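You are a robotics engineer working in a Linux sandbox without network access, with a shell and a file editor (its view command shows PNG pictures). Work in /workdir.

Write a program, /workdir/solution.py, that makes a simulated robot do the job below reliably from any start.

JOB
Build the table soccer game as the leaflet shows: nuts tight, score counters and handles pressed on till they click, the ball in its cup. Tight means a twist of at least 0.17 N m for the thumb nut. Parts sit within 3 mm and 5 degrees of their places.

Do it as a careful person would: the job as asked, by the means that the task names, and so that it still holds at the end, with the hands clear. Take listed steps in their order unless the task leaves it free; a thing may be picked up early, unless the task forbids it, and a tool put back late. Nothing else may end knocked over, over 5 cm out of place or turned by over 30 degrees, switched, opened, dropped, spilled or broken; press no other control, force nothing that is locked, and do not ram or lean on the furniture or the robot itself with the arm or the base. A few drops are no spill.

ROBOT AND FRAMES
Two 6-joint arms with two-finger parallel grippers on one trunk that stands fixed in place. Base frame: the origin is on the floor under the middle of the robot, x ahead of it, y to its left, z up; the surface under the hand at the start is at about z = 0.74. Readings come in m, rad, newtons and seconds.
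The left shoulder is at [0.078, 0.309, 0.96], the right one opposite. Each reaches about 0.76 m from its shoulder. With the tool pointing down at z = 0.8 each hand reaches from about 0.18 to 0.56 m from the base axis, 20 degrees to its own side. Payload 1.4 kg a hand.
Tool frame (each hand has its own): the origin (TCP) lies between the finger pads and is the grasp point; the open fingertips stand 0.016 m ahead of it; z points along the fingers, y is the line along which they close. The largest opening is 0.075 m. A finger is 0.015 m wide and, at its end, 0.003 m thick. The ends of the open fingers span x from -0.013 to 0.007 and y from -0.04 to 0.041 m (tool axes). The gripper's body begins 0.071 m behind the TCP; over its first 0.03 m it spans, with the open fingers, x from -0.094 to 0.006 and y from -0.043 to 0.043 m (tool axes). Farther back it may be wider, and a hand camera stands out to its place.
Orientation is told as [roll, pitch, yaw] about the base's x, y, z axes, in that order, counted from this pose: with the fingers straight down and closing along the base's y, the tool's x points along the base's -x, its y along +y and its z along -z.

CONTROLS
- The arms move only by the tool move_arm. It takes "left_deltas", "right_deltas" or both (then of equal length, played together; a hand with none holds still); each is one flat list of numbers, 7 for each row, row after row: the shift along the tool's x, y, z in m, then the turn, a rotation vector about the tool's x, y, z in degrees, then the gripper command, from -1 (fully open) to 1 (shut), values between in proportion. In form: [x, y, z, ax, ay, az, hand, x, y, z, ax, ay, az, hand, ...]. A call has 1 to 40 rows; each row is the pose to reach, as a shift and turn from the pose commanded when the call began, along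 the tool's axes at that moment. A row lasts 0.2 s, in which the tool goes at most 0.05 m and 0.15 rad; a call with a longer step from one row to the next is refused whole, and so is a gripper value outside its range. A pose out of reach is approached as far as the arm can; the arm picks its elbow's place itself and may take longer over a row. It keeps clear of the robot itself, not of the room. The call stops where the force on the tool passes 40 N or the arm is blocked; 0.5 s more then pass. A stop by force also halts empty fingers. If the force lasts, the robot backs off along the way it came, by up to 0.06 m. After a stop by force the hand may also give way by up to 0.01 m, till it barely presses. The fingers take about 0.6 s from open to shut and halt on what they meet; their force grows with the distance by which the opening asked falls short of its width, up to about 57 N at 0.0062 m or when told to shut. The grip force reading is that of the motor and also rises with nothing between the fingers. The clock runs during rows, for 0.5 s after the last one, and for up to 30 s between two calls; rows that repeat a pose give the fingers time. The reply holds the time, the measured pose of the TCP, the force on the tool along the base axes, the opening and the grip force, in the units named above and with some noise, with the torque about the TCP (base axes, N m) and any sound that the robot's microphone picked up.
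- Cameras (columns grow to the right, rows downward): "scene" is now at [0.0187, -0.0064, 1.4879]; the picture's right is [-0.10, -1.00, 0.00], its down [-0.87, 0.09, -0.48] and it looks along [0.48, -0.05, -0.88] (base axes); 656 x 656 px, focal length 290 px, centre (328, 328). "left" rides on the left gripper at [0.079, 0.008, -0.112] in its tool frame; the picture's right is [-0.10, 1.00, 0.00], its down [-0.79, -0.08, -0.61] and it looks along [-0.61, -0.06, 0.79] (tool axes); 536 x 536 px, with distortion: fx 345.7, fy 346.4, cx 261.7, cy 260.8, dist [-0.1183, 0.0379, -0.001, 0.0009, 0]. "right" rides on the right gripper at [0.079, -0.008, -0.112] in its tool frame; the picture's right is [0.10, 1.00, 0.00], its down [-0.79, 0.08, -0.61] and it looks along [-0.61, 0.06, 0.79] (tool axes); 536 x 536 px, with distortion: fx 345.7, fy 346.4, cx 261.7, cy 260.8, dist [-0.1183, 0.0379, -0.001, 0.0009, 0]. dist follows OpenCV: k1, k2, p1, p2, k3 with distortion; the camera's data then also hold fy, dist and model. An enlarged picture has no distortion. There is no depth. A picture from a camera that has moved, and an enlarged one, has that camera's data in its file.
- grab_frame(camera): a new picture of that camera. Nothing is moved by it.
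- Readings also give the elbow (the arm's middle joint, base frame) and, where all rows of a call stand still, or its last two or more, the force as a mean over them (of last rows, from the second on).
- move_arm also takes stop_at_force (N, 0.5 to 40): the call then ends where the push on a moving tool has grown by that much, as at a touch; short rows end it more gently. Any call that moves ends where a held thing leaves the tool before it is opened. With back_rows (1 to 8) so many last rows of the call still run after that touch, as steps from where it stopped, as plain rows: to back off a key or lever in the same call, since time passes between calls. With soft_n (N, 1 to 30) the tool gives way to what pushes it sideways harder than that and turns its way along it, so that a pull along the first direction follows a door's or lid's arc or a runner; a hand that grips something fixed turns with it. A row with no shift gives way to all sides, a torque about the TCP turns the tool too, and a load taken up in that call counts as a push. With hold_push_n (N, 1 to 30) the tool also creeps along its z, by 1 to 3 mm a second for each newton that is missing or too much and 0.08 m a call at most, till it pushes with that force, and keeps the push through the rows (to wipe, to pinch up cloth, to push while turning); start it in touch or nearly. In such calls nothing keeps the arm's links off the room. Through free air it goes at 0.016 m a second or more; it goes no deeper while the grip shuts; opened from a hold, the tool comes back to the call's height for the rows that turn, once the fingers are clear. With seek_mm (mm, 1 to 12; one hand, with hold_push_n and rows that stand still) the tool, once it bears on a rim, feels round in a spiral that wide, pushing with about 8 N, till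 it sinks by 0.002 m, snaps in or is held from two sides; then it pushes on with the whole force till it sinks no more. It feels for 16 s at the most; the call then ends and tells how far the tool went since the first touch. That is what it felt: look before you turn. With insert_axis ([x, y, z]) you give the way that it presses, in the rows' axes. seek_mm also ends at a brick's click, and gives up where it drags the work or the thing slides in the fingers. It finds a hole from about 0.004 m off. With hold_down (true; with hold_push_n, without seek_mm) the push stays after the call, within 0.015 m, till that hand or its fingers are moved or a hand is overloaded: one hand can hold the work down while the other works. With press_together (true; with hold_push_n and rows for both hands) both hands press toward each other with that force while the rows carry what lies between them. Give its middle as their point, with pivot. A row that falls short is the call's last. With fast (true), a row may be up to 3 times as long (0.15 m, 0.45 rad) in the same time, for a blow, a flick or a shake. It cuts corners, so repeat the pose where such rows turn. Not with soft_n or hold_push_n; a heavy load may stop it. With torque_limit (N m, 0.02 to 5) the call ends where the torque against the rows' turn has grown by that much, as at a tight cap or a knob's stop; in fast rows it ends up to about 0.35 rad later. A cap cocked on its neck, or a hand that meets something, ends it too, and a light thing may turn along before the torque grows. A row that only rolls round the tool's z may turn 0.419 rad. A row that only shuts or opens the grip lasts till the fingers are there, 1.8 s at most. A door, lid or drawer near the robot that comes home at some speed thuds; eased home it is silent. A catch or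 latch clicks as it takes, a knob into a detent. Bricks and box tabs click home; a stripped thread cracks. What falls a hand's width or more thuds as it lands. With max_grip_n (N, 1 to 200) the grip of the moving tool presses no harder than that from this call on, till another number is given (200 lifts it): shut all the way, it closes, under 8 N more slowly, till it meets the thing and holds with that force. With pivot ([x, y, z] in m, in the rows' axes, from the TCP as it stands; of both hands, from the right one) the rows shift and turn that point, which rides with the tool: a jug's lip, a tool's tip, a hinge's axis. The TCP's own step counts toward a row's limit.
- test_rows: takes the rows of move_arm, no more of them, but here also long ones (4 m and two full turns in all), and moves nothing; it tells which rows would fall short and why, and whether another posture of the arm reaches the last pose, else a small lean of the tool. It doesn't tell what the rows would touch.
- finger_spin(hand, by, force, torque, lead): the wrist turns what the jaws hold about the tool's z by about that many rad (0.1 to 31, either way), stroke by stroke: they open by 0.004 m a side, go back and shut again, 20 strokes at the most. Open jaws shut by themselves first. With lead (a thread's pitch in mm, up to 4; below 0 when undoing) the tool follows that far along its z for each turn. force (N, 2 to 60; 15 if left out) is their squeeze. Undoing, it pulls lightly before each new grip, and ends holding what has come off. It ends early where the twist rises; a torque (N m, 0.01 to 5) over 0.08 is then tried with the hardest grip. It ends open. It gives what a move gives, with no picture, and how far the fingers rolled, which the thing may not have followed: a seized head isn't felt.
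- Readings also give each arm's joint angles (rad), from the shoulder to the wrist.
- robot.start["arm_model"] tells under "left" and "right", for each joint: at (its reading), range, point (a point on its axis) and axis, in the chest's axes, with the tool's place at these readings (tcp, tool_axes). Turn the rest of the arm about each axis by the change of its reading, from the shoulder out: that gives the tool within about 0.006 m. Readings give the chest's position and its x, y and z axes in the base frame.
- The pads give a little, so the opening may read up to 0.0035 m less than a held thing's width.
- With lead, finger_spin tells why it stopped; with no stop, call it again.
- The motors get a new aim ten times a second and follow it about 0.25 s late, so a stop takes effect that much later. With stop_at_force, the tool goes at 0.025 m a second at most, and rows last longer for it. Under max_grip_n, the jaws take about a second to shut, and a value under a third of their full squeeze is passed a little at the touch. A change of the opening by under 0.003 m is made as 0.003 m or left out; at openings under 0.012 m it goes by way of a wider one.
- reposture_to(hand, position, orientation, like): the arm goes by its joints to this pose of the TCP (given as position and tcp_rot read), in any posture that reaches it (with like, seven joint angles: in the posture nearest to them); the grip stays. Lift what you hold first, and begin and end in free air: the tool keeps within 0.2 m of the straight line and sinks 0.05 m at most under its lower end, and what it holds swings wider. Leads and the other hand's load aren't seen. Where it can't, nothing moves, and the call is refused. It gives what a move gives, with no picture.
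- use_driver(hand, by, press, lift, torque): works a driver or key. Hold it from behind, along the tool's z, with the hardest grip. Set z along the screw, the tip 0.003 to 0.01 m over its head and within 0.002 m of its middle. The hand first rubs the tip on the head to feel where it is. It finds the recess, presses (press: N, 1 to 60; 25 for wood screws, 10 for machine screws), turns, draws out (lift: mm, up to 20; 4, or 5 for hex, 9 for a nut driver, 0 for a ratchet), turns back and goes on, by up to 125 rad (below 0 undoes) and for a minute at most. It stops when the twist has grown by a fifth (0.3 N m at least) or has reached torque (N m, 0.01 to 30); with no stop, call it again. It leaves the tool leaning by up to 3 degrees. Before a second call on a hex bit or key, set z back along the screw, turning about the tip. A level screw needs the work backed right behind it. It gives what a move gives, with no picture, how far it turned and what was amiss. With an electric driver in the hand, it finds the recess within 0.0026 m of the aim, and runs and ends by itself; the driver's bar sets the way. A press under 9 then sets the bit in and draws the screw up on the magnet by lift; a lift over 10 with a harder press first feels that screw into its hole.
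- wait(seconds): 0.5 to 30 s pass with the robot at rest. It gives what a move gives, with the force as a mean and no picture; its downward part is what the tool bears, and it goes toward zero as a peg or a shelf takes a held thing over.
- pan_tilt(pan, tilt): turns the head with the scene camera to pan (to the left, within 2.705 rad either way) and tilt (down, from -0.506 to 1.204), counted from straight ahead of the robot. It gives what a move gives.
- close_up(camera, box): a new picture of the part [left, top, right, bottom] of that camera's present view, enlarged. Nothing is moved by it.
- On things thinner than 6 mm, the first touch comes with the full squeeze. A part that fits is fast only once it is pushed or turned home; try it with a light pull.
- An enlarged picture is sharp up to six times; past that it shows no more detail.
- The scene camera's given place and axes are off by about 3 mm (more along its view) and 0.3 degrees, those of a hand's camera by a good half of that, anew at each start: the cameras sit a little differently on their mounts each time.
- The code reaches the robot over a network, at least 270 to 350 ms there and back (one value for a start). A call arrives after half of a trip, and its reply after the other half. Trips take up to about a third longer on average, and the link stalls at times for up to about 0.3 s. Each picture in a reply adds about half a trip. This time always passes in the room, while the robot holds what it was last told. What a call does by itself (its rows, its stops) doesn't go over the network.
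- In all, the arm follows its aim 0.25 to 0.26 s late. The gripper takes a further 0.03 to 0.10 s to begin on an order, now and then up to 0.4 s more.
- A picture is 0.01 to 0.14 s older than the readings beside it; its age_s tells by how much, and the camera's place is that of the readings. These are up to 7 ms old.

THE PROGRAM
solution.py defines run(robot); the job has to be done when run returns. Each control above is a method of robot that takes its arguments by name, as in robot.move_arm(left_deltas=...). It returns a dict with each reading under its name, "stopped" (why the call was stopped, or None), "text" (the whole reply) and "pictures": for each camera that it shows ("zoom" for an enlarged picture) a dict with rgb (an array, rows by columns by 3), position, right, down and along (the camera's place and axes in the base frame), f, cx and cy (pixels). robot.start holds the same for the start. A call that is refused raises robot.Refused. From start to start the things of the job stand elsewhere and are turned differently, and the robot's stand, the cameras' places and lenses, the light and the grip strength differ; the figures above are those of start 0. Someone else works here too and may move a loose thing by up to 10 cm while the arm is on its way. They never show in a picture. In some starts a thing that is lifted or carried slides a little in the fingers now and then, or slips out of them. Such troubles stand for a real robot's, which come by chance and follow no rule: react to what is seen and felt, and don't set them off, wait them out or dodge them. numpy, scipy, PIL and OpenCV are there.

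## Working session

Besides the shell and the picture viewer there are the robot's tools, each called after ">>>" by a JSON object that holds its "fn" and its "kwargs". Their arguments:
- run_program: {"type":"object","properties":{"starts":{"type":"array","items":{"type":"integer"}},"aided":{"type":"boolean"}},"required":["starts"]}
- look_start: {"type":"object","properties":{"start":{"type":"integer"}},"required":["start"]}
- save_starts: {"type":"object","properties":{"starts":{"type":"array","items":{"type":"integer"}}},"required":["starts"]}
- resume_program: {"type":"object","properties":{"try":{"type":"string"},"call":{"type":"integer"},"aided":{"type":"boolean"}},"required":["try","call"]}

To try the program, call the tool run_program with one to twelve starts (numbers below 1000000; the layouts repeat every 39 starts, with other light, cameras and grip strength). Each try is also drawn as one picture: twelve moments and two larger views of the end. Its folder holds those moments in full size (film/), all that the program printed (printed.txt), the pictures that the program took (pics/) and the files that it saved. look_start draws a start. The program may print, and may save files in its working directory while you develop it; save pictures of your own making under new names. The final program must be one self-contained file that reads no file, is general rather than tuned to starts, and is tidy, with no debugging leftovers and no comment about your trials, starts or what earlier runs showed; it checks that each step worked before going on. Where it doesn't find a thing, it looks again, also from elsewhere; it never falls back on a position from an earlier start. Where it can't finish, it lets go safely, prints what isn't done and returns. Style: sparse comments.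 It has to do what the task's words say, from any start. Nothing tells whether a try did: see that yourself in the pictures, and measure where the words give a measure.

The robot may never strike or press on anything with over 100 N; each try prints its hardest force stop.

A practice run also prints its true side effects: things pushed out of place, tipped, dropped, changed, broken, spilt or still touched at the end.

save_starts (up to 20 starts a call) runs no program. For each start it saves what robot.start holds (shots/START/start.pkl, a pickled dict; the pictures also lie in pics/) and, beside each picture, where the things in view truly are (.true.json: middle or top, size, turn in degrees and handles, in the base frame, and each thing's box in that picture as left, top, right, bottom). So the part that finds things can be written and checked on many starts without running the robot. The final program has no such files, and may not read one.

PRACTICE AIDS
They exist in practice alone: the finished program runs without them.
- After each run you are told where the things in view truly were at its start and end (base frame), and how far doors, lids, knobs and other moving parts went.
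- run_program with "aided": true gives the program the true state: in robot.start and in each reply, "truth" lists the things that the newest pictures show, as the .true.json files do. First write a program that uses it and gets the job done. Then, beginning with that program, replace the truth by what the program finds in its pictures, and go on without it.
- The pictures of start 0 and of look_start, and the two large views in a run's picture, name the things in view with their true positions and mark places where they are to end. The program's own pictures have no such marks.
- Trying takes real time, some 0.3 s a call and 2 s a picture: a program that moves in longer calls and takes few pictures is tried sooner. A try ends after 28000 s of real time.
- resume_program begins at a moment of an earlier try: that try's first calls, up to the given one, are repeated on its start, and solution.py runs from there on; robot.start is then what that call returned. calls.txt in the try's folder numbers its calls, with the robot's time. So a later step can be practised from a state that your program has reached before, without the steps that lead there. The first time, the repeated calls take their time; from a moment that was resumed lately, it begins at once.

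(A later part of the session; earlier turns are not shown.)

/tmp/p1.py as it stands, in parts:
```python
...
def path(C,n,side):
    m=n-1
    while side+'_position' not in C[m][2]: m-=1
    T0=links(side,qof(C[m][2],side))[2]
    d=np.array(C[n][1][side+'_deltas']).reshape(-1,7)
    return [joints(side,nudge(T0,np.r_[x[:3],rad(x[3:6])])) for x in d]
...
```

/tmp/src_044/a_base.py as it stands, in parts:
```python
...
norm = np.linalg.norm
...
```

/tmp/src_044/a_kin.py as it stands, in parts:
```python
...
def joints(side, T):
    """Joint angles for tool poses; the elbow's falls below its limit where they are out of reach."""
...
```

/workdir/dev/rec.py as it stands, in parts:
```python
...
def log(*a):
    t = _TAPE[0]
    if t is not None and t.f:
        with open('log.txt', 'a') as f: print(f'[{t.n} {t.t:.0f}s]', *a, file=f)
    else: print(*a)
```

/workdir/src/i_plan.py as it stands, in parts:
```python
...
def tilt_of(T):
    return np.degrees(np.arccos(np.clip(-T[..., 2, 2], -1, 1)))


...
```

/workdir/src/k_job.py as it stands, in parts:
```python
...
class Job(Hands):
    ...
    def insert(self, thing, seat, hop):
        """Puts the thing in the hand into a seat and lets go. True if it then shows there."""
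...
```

```bash
cd /workdir; cat > /tmp/b7.py <<'E'
import sys; sys.path.insert(0,'/tmp')
from b1 import *
from scipy.optimize import least_squares
d=[x for x in D if x[3] is not None and abs(x[3][1,3])<.40]
Tm=np.array([(x[2]+x[3])/2 for x in d]); op=np.array([x[1] for x in d])*1000; sg=np.array([1 if x[0]=='left' else -1 for x in d])
R,t=Tm[:,:3,:3],Tm[:,:3,3]*1000
H0=np.array([(0,0,12,35,1),(0,12,-25,34,1),(-26,0,-29,48,1),(2,22,-55,35,1),(-86,19,-61,39,1),(-87,31,-79,42,0),(-33,4,-92,71,0),(100,10,-124,30,0),(60,10,-108,25,0),(-44,0,-191,50,0)],float)
def dist(p,soft=0):
    z0,z1,r,top=p[:4]; H=p[4:].reshape(-1,4); out=[]
    for s in (1,-1):
        L=np.tile(H[:,:3],(len(R),1,1)); L[...,1]=s*(L[...,1]+H0[:,4]*op[:,None]/2)
        P=np.einsum('nij,nkj->nki',R,L)+t[:,None]
        for q in (np.stack([P[...,0]-130,np.maximum(z0-P[...,2],P[...,2]-z1)],-1),np.stack([np.hypot(P[...,0]-60,P[...,1]-300*sg[:,None])-r,P[...,2]-top],-1)):
            out.append(norm(np.maximum(q,0),axis=-1)-H[:,3])
    out=np.concatenate(out,1)
    return out if soft is None else out.min(1) if not soft else out.min(1)-soft*np.log(np.exp(-(out-out.min(1,keepdims=True))/soft).sum(1))
p0=np.r_[804,850,25,1030,H0[:,:4].ravel()]; p=p0
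for soft in (2,.7,.3):
    f=lambda p:(lambda e:np.r_[np.where(e>0,3*e,e),(p-p0)*.3])(dist(p,soft))
    p=least_squares(f,p,loss='soft_l1',f_scale=8,max_nfev=60).x
p=p.round(); e=dist(p); print(np.percentile(e,[0,1,5,25,50,75,95,99,100]))
print(p[:4]); k=dist(p,None).argmin(1); n=len(H0)
for j,h in enumerate(p[4:].reshape(-1,4)): print(h,H0[j,4],'plate',((k%n==j)&(k//n%2==0)).sum(),'col',((k%n==j)&(k//n%2==1)).sum())
for i in np.argsort(-e)[:8]: print('%.0f'%e[i],op[i],sg[i],t[i].round(),'tilt %.0f'%tilt_of(Tm[i]),k[i]%n,k[i]//n%2,np.degrees(joints(d[i][0],Tm[i])).round())
E
OMP_NUM_THREADS=1 python3 /tmp/b7.py; grep -n "roomy" src/*.py | cut -c1-170
```

```text
[-22.9  -10.72  -5.84  -2.    -0.54   0.     1.88   3.52   7.09]
[ 793.  855.   32. 1055.]
[ 6.  3. 14. 33.] 1.0 plate 264 col 4
[ 10.  29. -31.  20.] 1.0 plate 123 col 7
[-34.   5. -24.  41.] 1.0 plate 82 col 2
[ 18.  61. -52.   0.] 1.0 plate 161 col 3
[-89.  23. -60.  36.] 1.0 plate 191 col 1
[-80.  24. -82.  51.] 0.0 plate 21 col 1
[-18.  14. -73.  54.] 0.0 plate 4 col 4
[ 144.   34. -114.    2.] 0.0 plate 60 col 83
[ 99.  32. -47.  -0.] 0.0 plate 145 col 8
[ -22.    0. -183.   74.] 0.0 plate 4 col 3
7 40.0 -1 [ 187. -113.  860.] tilt 18 2 0 [ 55.   8. 124.  58.  15.  78.]
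7 0.0 -1 [212. -23. 800.] tilt 14 6 0 [ 67.  23. 121.  26. -10.   4.]
6 75.0 -1 [312. -74. 755.] tilt 29 7 0 [ 47.  26. 133.  -1. -20. -41.]
6 75.0 -1 [ 296. -188.  755.] tilt 29 7 0 [ 34.  17. 147.   2. -26. -60.]
6 75.0 -1 [ 187. -277.  900.] tilt 7 0 0 [-16. -27. 145.  68.   5. -81.]
5 40.0 -1 [ 217. -201.  755.] tilt 14 3 0 [ 14.   5. 169.  -7.   6. -84.]
5 75.0 1 [216. 364. 830.] tilt 0 7 1 [ 23.  -2. 143.  39.  -0.   1.]
5 40.0 -1 [202. -90. 800.] tilt 27 2 0 [ 51.  23. 122.  50.  23.  91.]
src/e_arm.py:59:def roomy(side, T):
src/e_arm.py:196:            if min((aim - LOW).min(), (HIGH - aim).min(), aim[2] - BEND - 0.1) > 0.02 and roomy(self.side, links(self.side, aim)[2]):
src/e_arm.py:288:            if not roomy(self.side, T):
src/e_arm.py:329:        return T[(self.slack(T) > 0.08) & roomy(self.side, T)]
src/i_plan.py:32:                costs[part[:, None], a, usable] = np.where((slack > 0.035) & roomy(arm.side, W), cost, np.inf)
src/i_plan.py:142:    poses = poses[(arm.slack(poses) > 0.08) & roomy(arm.side, poses) & (underside(poses, hand) > 0.02)]
src/i_plan.py:157:        fine = (arm.slack(W) > 0.06) & (arm.slack(frame(Z * 0.015) @ W) > 0.02) & roomy(arm.side, W)
src/i_plan.py:194:            if costs[i] + extra < best[0] and arm.slack(end) > 0.05 and roomy(arm.side, end) and all(
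src/j_hands.py:216:            if arm.slack(W[i]) > 0.05 and roomy(arm.side, W[i]):
```

```bash
cd /workdir; ls; wc -l src/*; cat src/a_base.py src/a_kin.py src/b_solid.py
```

```text
dev
pics
runs
shots
solution.py
src
start0
    71 src/a_base.py
    48 src/a_kin.py
    87 src/b_solid.py
    76 src/c_parts.py
    65 src/c_tints.py
   139 src/c_types.py
   198 src/d_fit.py
   329 src/e_arm.py
    80 src/f_calib.py
    82 src/g_find.py
   303 src/h_scene.py
   198 src/i_plan.py
   360 src/j_hands.py
   415 src/k_job.py
  2451 total
"""Builds the table soccer game with two arms, guided by the hand cameras."""
import contextlib
import functools
import itertools

import cv2
import numpy as np
from scipy.spatial.transform import Rotation

MM = 1e-3
TABLE = 0.74
X, Y, Z = np.eye(3)
DOWN = np.diag([-1.0, 1.0, -1.0])
norm = np.linalg.norm
rad = np.radians


# ---------------------------------------------------------------- frames

def turn(w):
    return cv2.Rodrigues(np.asarray(w, float))[0]


def rotvec(R):
    return Rotation.from_matrix(R).as_rotvec()


def frame(p=(0, 0, 0), R=None):
    T = np.eye(4)
    T[:3, 3] = p
    if R is not None:
        T[:3, :3] = R
    return T


def flat(x, y, yaw, z=TABLE):
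    return frame((x, y, z), turn(Z * yaw))


def inv(T):
    return frame(-T[:3, :3].T @ T[:3, 3], T[:3, :3].T)


def put(T, P):
    return np.asarray(P, float) @ T[:3, :3].T + T[:3, 3]


def shifted(T, d):
    return frame(T[:3, 3] + d, T[:3, :3])


def nudge(T, v):
    return T @ frame(v[:3], turn(v[3:]))


def gap(A, B):
    """The shift and turn, in A's axes, that lead from A to B."""
    D = inv(A) @ B
    return np.r_[D[:3, 3], rotvec(D[:3, :3])]


def yaw_of(T):
    return np.arctan2(T[1, 0], T[0, 0])


def wrap(a):
    return (a + np.pi) % (2 * np.pi) - np.pi


def unit(v):
    return v / np.maximum(norm(v, axis=-1, keepdims=True), 1e-12)


# ---------------------------------------------------------------- arm geometry

BASE = {"left": np.array([0.06, 0.3, 0.96]), "right": np.array([0.06, -0.3, 0.96])}
SHOULDER, UPPER, FORE, BEND, WRIST = 0.02, 0.264, 0.2522, 0.24, 0.0738
HAND = np.array([0.0443, 0.0, 0.1664])
LOW = np.array([-2.5, -1.53, BEND, -1.535, -1.535, -2.059])
HIGH = np.array([2.5, 2.05, 3.05, 1.535, 1.535, 2.059])


def joints(side, T):
    """Joint angles for tool poses; the elbow's falls below its limit where they are out of reach."""
    R = T[..., :3, :3]
    d = T[..., :3, 3] - R @ HAND - BASE[side]
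    a = np.arctan2(d[..., 1], d[..., 0])
    ca, sa = np.cos(a)[..., None], np.sin(a)[..., None]
    R = R @ DOWN
    m0, m1, m2 = ca * R[..., 0, :] + sa * R[..., 1, :], ca * R[..., 1, :] - sa * R[..., 0, :], R[..., 2, :]
    pitch = np.arctan2(m0[..., 2], m2[..., 2])
    r = np.hypot(d[..., 0], d[..., 1]) - SHOULDER + WRIST * np.sin(pitch)
    z = d[..., 2] + WRIST * np.cos(pitch)
    k = (r * r + z * z - UPPER ** 2 - FORE ** 2) / (2 * UPPER * FORE)
    e = np.arccos(np.clip(k, -1, 1))
    lift = np.arctan2(r, z) - np.arctan2(FORE * np.sin(e), UPPER + FORE * np.cos(e))
    return np.stack([a, lift, e + BEND - np.maximum(k - 1, 0), np.pi + pitch - lift - e - BEND,
                     -np.arcsin(np.clip(m1[..., 2], -1, 1)), np.arctan2(m1[..., 0], m1[..., 1])], -1)


def links(side, q):
    """The joints' axes and places, and the tool's pose."""
    A = turn(Z * q[0])
    out, across = A[:, 0], A[:, 1]
    shoulder = BASE[side] + SHOULDER * out
    elbow = shoulder + UPPER * (np.sin(q[1]) * out + np.cos(q[1]) * Z)
    fore = q[1] + q[2] - BEND
    wrist = elbow + FORE * (np.sin(fore) * out + np.cos(fore) * Z)
    P = A @ turn(Y * (q[1] + q[2] + q[3] - np.pi))
    centre = wrist - WRIST * P[:, 2]
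    R = P @ turn(X * q[4]) @ turn(Z * q[5]) @ DOWN
    axes = np.array([Z, across, across, across, P[:, 0], -R[:, 2]])
    return axes, np.array([BASE[side], shoulder, elbow, wrist, centre, centre]), frame(centre + R @ HAND, R)


def weight_torques(axes, at, T):
    masses = [(1, 1.2, (at[1] + at[2]) / 2), (2, 1.0, (at[2] + at[3]) / 2), (3, 0.8, (at[3] + at[4]) / 2),
              (5, 0.8, put(T, (-0.04, 0, -0.11)))]
    return sum(np.sum(np.cross(p - at, -9.8 * m * Z) * axes, 1) * (np.arange(6) <= i) for i, m, p in masses)


# ---------------------------------------------------------------- solid models (dimensions in mm)

def box(x0, x1, y0, y1, z0, z1):
    return np.array([[(x0, y0, z), (x1, y0, z), (x1, y1, z), (x0, y1, z)] for z in (z0, z1)], float)


def lathe(profile, at=(0, 0, 0), axis=2, sides=16):
    """A convex body of revolution from (height, radius) pairs."""
    a = (np.arange(sides) + 0.5) * 2 * np.pi / sides
    rings = np.array([np.c_[r * np.cos(a), r * np.sin(a), np.full(sides, h)] for h, r in profile])
    return np.roll(rings, axis - 2, axis=2) + at


def circle(r, at=(0, 0, 0), axis=2, sides=24):
    ring = lathe([(0, r)], at, axis, sides)[0]
    return list(zip(ring, np.roll(ring, -1, 0)))


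def outline(*corners):
    return list(zip(corners[:-1], corners[1:]))


class Body:
    """Convex solids, with sample points on their edges and on marks drawn on them."""

    def __init__(self, solids, marks=(), stripes=(), step=4.0):
        self.solids = [np.asarray(s, float) * MM for s in solids]
        planes, self.first, edges = [], [], []
        for s in self.solids:
            mid, nxt = s.mean((0, 1)), np.roll(s, -1, 1)
            side = unit(np.cross(nxt[1:] - s[:-1], s[1:] - nxt[:-1]))
            side *= np.sign(np.sum(side * (s[:-1] + nxt[1:] - 2 * mid), -1))[..., None]
            caps = [unit(np.cross(r[1] - r[0], r[2] - r[0])) for r in (s[0], s[-1])]
            caps = [n * np.sign(n @ (r[0] - mid)) for n, r in zip(caps, (s[0], s[-1]))]
            normals = np.r_[side.reshape(-1, 3), caps]
            self.first.append(sum(map(len, planes)))
            planes.append(np.c_[normals, -(s.reshape(-1, 3) @ normals.T).max(0)])
            bands = [np.tile(caps[0], (s.shape[1], 1)), *side, np.tile(caps[1], (s.shape[1], 1))]
            for i, ring in enumerate(s):
                edges += zip(ring, nxt[i], bands[i], bands[i + 1], itertools.repeat(0))
                if i:
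                    edges += zip(s[i - 1], ring, bands[i], np.roll(bands[i], 1, 0), itertools.repeat(0))
        self.planes = np.concatenate(planes)
        for kind, lines in ((1, marks), (2, stripes)):
            edges += [(np.array(a) * MM, np.array(b) * MM, Z, Z, kind) for a, b in lines]
        rows = []
        for a, b, n1, n2, kind in edges:
            n = int(norm(b - a) / (step * MM) + 0.613) or 1
            rows += [np.r_[a + (b - a) * (i + 0.5) / n, unit(b - a), n1, n2, kind, norm(b - a) / n]
                     for i in range(n)]
        rows = np.array(rows)
        p, n1, n2 = rows[:, :3], rows[:, 6:9], rows[:, 9:12]
        covered = self.inside(p + (n1 - n2) * 2e-4) != self.inside(p + (n2 - n1) * 2e-4)
        buried = self.inside(p + (n1 + n2) * 2e-4)
        square = np.abs(np.sum(n1 * n2, 1)) < 0.1
        rows = rows[(rows[:, 12] > 0) | ~(buried | (covered & square))]
        self.p, self.dir, self.n1, self.n2 = (rows[:, i:i + 3] for i in (0, 3, 6, 9))
        self.kind, self.length = rows[:, 12].astype(int), rows[:, 13]
        self.sharp = np.sum(self.n1 * self.n2, 1) < 0.3
        self.corners = np.concatenate([s.reshape(-1, 3) for s in self.solids])
        self.low, self.high = self.corners.min(0), self.corners.max(0)

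    def distance(self, P):
        """A lower bound of each point's distance from the body; negative inside."""
        s = P @ self.planes[:, :3].T + self.planes[:, 3]
        return np.maximum.reduceat(s, self.first, 1).min(1)

    def inside(self, P):
        return self.distance(P) < 0

    def hides(self, P, eye, grow):
        sp = (P @ self.planes[:, :3].T + (self.planes[:, 3] - grow)).astype(np.float32)
        se = (self.planes[:, :3] @ eye + self.planes[:, 3] - grow).astype(np.float32)
        t = sp / (sp - se + 1e-12)
        enter = np.where(sp > 0, np.where(se > 0, 2, t), 0)
        leave = np.where((se > 0) & (sp <= 0), t, 1)
        return (np.maximum.reduceat(enter, self.first, 1) < np.minimum.reduceat(leave, self.first, 1)).any(1)

    def seen(self, eye):
        """The samples that form a visible edge from this eye point, and which of them are outlines."""
        v = eye - self.p
        f1, f2 = np.sum(v * self.n1, 1) > 0, np.sum(v * self.n2, 1) > 0
        i = np.flatnonzero((f1 != f2) | (self.sharp & f1) | (self.kind > 0))
        i = i[~self.hides(self.p[i], eye, -0.15 * MM)]
        return i, (f1 != f2)[i]
```

```bash
cd /workdir; cat src/e_arm.py
```

```text
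# ---------------------------------------------------------------- moving an arm

STIFFNESS = np.array([80.0, 80.0, 80.0, 10.0, 10.0, 10.0])
FRICTION = rad([[0.28, 0.6, 0.55, 0.3, 0.3, 0.3], [-0.28, -0.9, -0.6, -0.4, -0.3, -0.3]])
SAG = rad([0, 0.05, 0.05, 0.38, 0.38, 0.38])
FLEX = 0.066
USUAL = np.r_[np.zeros(13), rad(-0.85), -0.002, -0.002]
RUN_UP = rad([0.7, 1.0, 1.0, 1.0, 1.0, 1.0])
OPEN = 0.075
TIGHT = 0.28
PAD = np.array([-0.005, 0, 0.012])
HULL = np.array([(x * MM, s * y * MM, z * MM, 1) for x, y, z in ((-5, 43, 16), (4, 55, -25), (-52, 55, -25), (5, 60, -50),
                                                                 (-100, 55, -50), (-90, 35, -130), (95, 20, -105)) for s in (1, -1)])
LIMB = Body([box(-45, 300, -50, 50, -50, 80)], step=100)


class Trouble(Exception):
    pass


def divided(aims, limit):
    """The arms' commands, with more put in wherever a row would be longer than the limit allows."""
    paths, counts = {arm: [arm.aim, *path] for arm, path in aims.items()}, 1
    for arm, path in paths.items():
        poses = [links(arm.side, q)[2] for q in path]
        steps = np.array([gap(a, b) for a, b in zip(poses, poses[1:])]).reshape(-1, 2, 3)
        counts = np.maximum(counts, np.ceil((norm(steps, axis=2) / limit).max(1)).astype(int))
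    return {arm: [q for a, b, n in zip(path, path[1:], counts) for q in np.linspace(a, b, n + 1)[1:]] for arm, path in paths.items()}


def drive(aims, **options):
    """Plays joint commands on one or both arms. False if the move was cut short."""
    aims = divided(aims, np.array([0.047, 0.14]) * (3 if options.get("fast") else 1))
    for i in range(0, len(next(iter(aims.values()))), 40):
        rows = {arm.side + "_deltas": arm.rows(path[i:i + 40]) for arm, path in aims.items()}
        robot = next(iter(aims)).robot
        try:
            reply = robot.move_arm(**rows, **options)
        except robot.Refused as refusal:
            raise Trouble(f"a move was refused: {refusal}")
        short = "out of reach" in reply["text"]
        for arm, path in aims.items():
            arm.read(reply)
            arm.aim = path[i:i + 40][-1]
            if reply["stopped"] or short:
                arm.aim, arm.exact = arm.q, False
        if reply["stopped"] or short:
            return False
    return True


def camera_pose(picture):
    u, _, v = np.linalg.svd(np.array([picture["right"], picture["down"], picture["along"]]).T)
    return frame(picture["position"], u @ v)


def roomy(side, T):
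    """Whether the hand and its camera keep away from the plate and the column that carry the arm."""
    P = T[..., :3, :] @ HULL.T
    plate = P[..., 0, :] + 3 * np.maximum(P[..., 2, :] - 0.88, 0)
    column = norm(P[..., :2, :] - BASE[side][:2, None], axis=-2)
    return (plate.min(-1) > 0.184) & (column.min(-1) > 0.095) & (column[..., -2:].mean(-1) > 0.106)


class Arm:
    """One arm. Poses are true ones; q holds joint readings, and aim the joint angles last commanded.

    errors: six joint offsets, the camera's shift and turn, the base's tilt and height, the wrist's offset.
    """

    def __init__(self, robot, side):
        self.robot, self.side = robot, side
        self.errors = USUAL
        self.friction = FRICTION.copy()
        self.opening, self.shade, self.clicks = OPEN, WOOD, 0
        self.lens = robot.start["pictures"][side]
        self.read(robot.start)
        self.aim, self.exact = self.q, False
        self.mount = inv(links(side, self.q)[2]) @ camera_pose(self.lens)

    def read(self, reply):
        R = Rotation.from_euler("xyz", reply[self.side + "_tcp_rot"]).as_matrix() @ DOWN
        self.q = joints(self.side, frame(reply[self.side + "_position"], R))
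        self.width = reply[self.side + "_grip_width"]
        self.reply = reply
        self.clicks += any(sound in str(reply.get("heard")) for sound in ("snap", "click"))

    def bend(self, q):
        return self.errors[:6] + SAG * weight_torques(*links(self.side, q))

    @property
    def footing(self):
        return frame(BASE[self.side] + Z * self.errors[14], turn([*self.errors[12:14], 0])) @ frame(-BASE[self.side])

    def pose_at(self, q):
        axes, _, T = links(self.side, q + self.bend(q))
        return self.footing @ shifted(T, axes[4] * self.errors[15])

    def reading_for(self, T):
        T = inv(self.footing) @ T
        axes = links(self.side, joints(self.side, T))[0]
        q = joints(self.side, shifted(T, -axes[4] * self.errors[15]))
        return q - self.bend(q - self.errors[:6])

    def slack(self, T):
        """How far the nearest joint stays from its limit, in rad."""
        q = joints(self.side, inv(self.footing) @ T)
        straight = q[..., 2] - BEND - max(self.errors[2], 0)
        q = q - self.errors[:6]
        room = np.minimum(q - LOW, HIGH - q)
        room[..., 2] = np.minimum(0.4 * (straight - 0.4), HIGH[2] - q[..., 2])
        return room.min(-1)

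    @property
    def pose(self):
        return self.pose_at(self.q)

    @property
    def strained(self):
        """The pose while it presses: the links then give, too."""
        return self.pose_at(self.q - FLEX * (self.aim - self.q))

    @property
    def eye(self):
        return nudge(self.mount, self.errors[6:12])

    @property
    def hand(self):
        return hand_at(round(self.width / MM))

    def paced(self, path, pace=1.0):
        """Rows along a joint path that start and end gently."""
        path = [q for a, b in zip(path, path[1:]) for q in np.linspace(a, b, int(np.abs(b - a).max() / 0.2) + 1, False)] + [path[-1]]
        poses = [links(self.side, q)[2] for q in path]
        steps = np.array([gap(a, b) for a, b in zip(poses, poses[1:])])
        cost = np.max([norm(steps[:, :3], axis=1) / 0.04, norm(steps[:, 3:], axis=1) / 0.115,
                       np.abs(np.diff(path, axis=0)).max(1) / 0.16], 0)
        s = np.r_[0, np.cumsum(cost / pace + 1e-9)]
        for n in itertools.count(2):
            speed = np.minimum(1, np.minimum(np.arange(1, n + 1) * 0.45, (np.arange(n, 0, -1) - 0.55) * 0.4))
            if speed.sum() >= s[-1]:
                at = np.cumsum(speed) * s[-1] / speed.sum()
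                return list(np.array([np.interp(at, s, joint) for joint in np.transpose(path)]).T)

    def line(self, A, B, pace=1.0):
        step = np.r_[B[:3, 3] - A[:3, 3], rotvec(A[:3, :3].T @ B[:3, :3])]
        n = 2 + int(norm(step[:3]) / 0.02 + norm(step[3:]) / 0.1)
        return self.paced([self.reading_for(frame(A[:3, 3] + t * step[:3], A[:3, :3] @ turn(t * step[3:])))
                           for t in np.linspace(0, 1, n)], pace)

    def leading(self, path):
        """Commands that run ahead of a path by what friction holds each joint back."""
        last, ahead, aims = self.q, np.clip(self.aim - self.q, *self.friction[::-1] * 1.3), []
        for q in path:
            moving = np.abs(q - last) > rad(0.04)
            ahead = np.where(moving, np.where(q > last, *self.friction), ahead)
            last = np.where(moving, q, last)
            aims.append(last + ahead)
        return aims

    def rows(self, aims):
        start = links(self.side, self.aim)[2]
        steps = np.array([gap(start, links(self.side, q)[2]) for q in aims])
        grip = np.full(len(aims), np.clip(1 - 2 * self.opening / OPEN, -1, 1))
        return np.c_[steps[:, :3], np.degrees(steps[:, 3:]), grip].ravel().tolist()

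    def send(self, aims, **options):
        return drive({self: aims}, **options)

    def anchor(self):
        """Makes the commanded pose known again after a move that was cut short."""
        T = links(self.side, self.q)[2]
        try:
            reply = self.robot.reposture_to(
                hand=self.side, position=T[:3, 3].tolist(), like=self.reply[self.side + "_joint angles"],
                orientation=Rotation.from_matrix(T[:3, :3] @ DOWN).as_euler("xyz").tolist())
        except self.robot.Refused:
            return
        self.aim, self.exact = self.q, True
        self.read(reply)

    def effort(self, q, force):
        """How far the commands must lie beyond a posture for the fingertips to exert this force."""
        axes, at, T = links(self.side, q + self.bend(q))
        return np.sum(np.cross(put(T, PAD) - at, force) * axes, 1) / STIFFNESS

    def strength(self, T, way):
        """The hardest push along a way whose commands stay within what the arm accepts."""
        q = self.reading_for(T)
        start, effort = links(self.side, q)[2], self.effort(q, way)
        lag = gap(start, links(self.side, q + effort)[2])
        for force in min(0.096 / norm(lag[:3]), 0.38 / norm(lag[3:]), 40) * np.array([1, 0.85, 0.7, 0.5]):
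            aim = q + effort * force
            if min((aim - LOW).min(), (HIGH - aim).min(), aim[2] - BEND - 0.1) > 0.02 and roomy(self.side, links(self.side, aim)[2]):
                return force
        return 0.0

    def follow(self, path, rest=1, free=True, **options):
        before = ([self.q] * 3 + path)[-4]
        aims = self.leading(path)
        done = self.send(aims + aims[-1:] * rest, **options)
        if done and free and rest:
            slid = path[-1] - before
            for way, sign in enumerate((1, -1)):
                seen = (sign * slid > rad(0.15)) & (sign * slid < rad(2.5))
                lag = FRICTION[way] + np.clip(self.aim - self.q - FRICTION[way], -rad(0.6), rad(0.6))
                self.friction[way] += 0.3 * seen * (lag - self.friction[way])
        return done

    def ramp(self, aim, rows=3, **options):
        """Shifts the commands evenly, in at least so many rows."""
        rows = max(rows, int(np.abs(aim - self.aim).max() / 0.04) + 1)
        return self.send(list(np.linspace(self.aim, aim, rows + 1)[1:]), **options)

    def relax(self):
        self.ramp(self.q, 2)

    def glide(self, T, pace=1.0, **options):
        return self.follow(self.line(self.pose, T, pace), **options)

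    def peck(self, T, way, depth=0.0, back=0.009):
        """Draws back and comes up to a pose along a line, and on by a depth. Every joint comes from the
        same side each time, so that friction repeats itself."""
        steps = np.r_[np.linspace(-back, -0.002, 6), np.arange(-0.0005, depth, 0.0015), depth]
        path = np.array([self.reading_for(shifted(T, way * s)) for s in steps])
        run = path[5] - path[0]
        extra = np.where(run < -rad(0.1), -1, 1) * np.maximum(RUN_UP - np.abs(run), 0)
        path -= np.outer(np.clip(1 - np.arange(len(path)) / 5, 0, 1) ** 1.3, extra)
        clear = self.pose
        clear = shifted(clear, way * min((T[:3, 3] - clear[:3, 3]) @ way - back, 0))
        lead_in = self.paced([self.q, self.reading_for(clear), path[0]], 0.3)
        return self.follow(lead_in + list(path), 2, free=False)

    def grip(self, opening, **options):
        self.opening = opening
        return self.send([self.aim], **options)

    def shut(self, **options):
        """Closes the fingers, and waits till they stand still."""
        self.opening = 0
        self.send([(self.aim + self.q) / 2], **options)
        for _ in range(4):
            before = self.width
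            self.send([self.aim])
            if before - self.width < MM:
                return

    def holding(self):
        self.shut()
        return self.width > 0.002

    def bear(self, path, force):
        """Commands that follow a path while the fingertips exert a force."""
        return [aim + self.effort(q, force) for aim, q in zip(self.leading(path), path)]

    def twist(self, path, push, lags):
        """Grips a nut, turns it along a path and lets go. Gives the twist that a firm try met, and whether the grip slipped.

        A nut that runs freely is turned on with a light grip, which gives way before the work would turn.
        """
        self.shut(max_grip_n=57)
        width, twist, held = self.width, 0.0, 0.02 < self.width < 0.028
        for at in range(2, 10 * held, 2):
            aims = self.bear(path[at - 1:at + 1], push)
            held = self.send(aims + aims[-1:] * 2) and self.width > width - 0.002
            lag = np.degrees(self.q - self.aim)[5]
            twist = held * rad(lag - min(np.median(lags), 1.2)) * STIFFNESS[5]
            log("    try", at, "lag %.2f twist %.2f width %.1f" % (lag, twist, self.width * 1000), self.reply[self.side + "_grasp_force"], self.reply[self.side + "_ft_torque"])
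            if held and twist < 0.1:
                lags.append(lag)
                self.send(self.bear(self.paced(path[at:], 1.6), push), fast=True, max_grip_n=18, torque_limit=0.4)
                log("    run lag %.2f width %.1f" % (np.degrees(self.q - self.aim)[5], self.width * 1000), self.reply[self.side + "_grasp_force"], self.reply[self.side + "_ft_torque"])
            if not 0.1 <= twist <= TIGHT:
                break
        self.relax()
        self.grip(0.042)
        if not self.exact:
            self.anchor()
        return twist, not held

    def lifted(self, T, rise):
        """This pose raised, and drawn in or pushed out as far as the arm's reach and its column demand."""
        T = shifted(T, Z * rise)
        for _ in range(25):
            q, outward = self.reading_for(T), unit((put(T, -HAND) - BASE[self.side]) * [1, 1, 0])
            if not roomy(self.side, T):
                T = shifted(T, (outward + X) * 0.002)
            elif q[2] - BEND < 0.42 or q[3] > HIGH[3] - 0.02:
                T = shifted(T, outward * -0.004)
            else:
                break
        return T

    def bulk(self):
        """The bodies that make up this arm where it stands."""
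        axes, at, T = links(self.side, self.q + self.bend(self.q))
        limbs = [frame(a, np.transpose([unit(b - a), axes[1], np.cross(unit(b - a), axes[1])]))
                 for a, b in (at[1:3], at[2:4])]
        return [(self.hand, T, 8 * MM)] + [(LIMB, L, 8 * MM) for L in limbs]

    def snap(self, points=None, margin=12):
        """An enlarged picture that takes in these points, or the whole view."""
        lens, size = self.lens, len(self.lens["rgb"])
        middle, half = np.full(2, size / 2), size / 2
        if points is not None:
            q = put(inv(self.pose @ self.eye), points)
            xy = np.clip(q[:, :2] / np.maximum(q[:, 2:], 0.01), -1, 1)
            r2 = np.sum(xy ** 2, 1, keepdims=True)
            uv = xy * (1 + lens["dist"][0] * r2 + lens["dist"][1] * r2 ** 2) * lens["f"] + [lens["cx"], lens["cy"]]
            low, high = np.clip(uv.min(0) - margin, 0, size), np.clip(uv.max(0) + margin, 0, size)
            half = max((high - low).max() / 2, size / 10)
            middle = np.clip((low + high) / 2, half, size - half)
        box = np.clip(np.r_[middle - half, middle + half], 0, size).round().tolist()
        picture = self.robot.close_up(camera=self.side, box=box)["pictures"]["zoom"]
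        self.q = joints(self.side, camera_pose(picture) @ inv(self.mount))
        return picture

    def viewpoints(self, target, distance, slants=(0, 15, 30, 45, 55), yaws=range(-180, 180, 15)):
        """Tool poses from which the camera sees a point clear of the fingers, the handiest first."""
        ray = np.array([-np.sin(rad(18)), 0, np.cos(rad(18))])
        R = np.array([turn(Z * rad(yaw)) @ turn(Y * rad(18 - slant)) @ DOWN for slant in slants for yaw in yaws])
        T = np.tile(np.eye(4), (len(R), 1, 1))
        T[:, :3, :3], T[:, :3, 3] = R, target - R @ (ray * distance + self.mount[:3, 3])
        cost = norm((joints(self.side, T) - self.q) * [1.5, 1, 1, 1, 1, 1], axis=1)
        cost += np.repeat(slants, len(yaws)) / 25
        T = T[np.argsort(cost)]
        return T[(self.slack(T) > 0.08) & roomy(self.side, T)]
```

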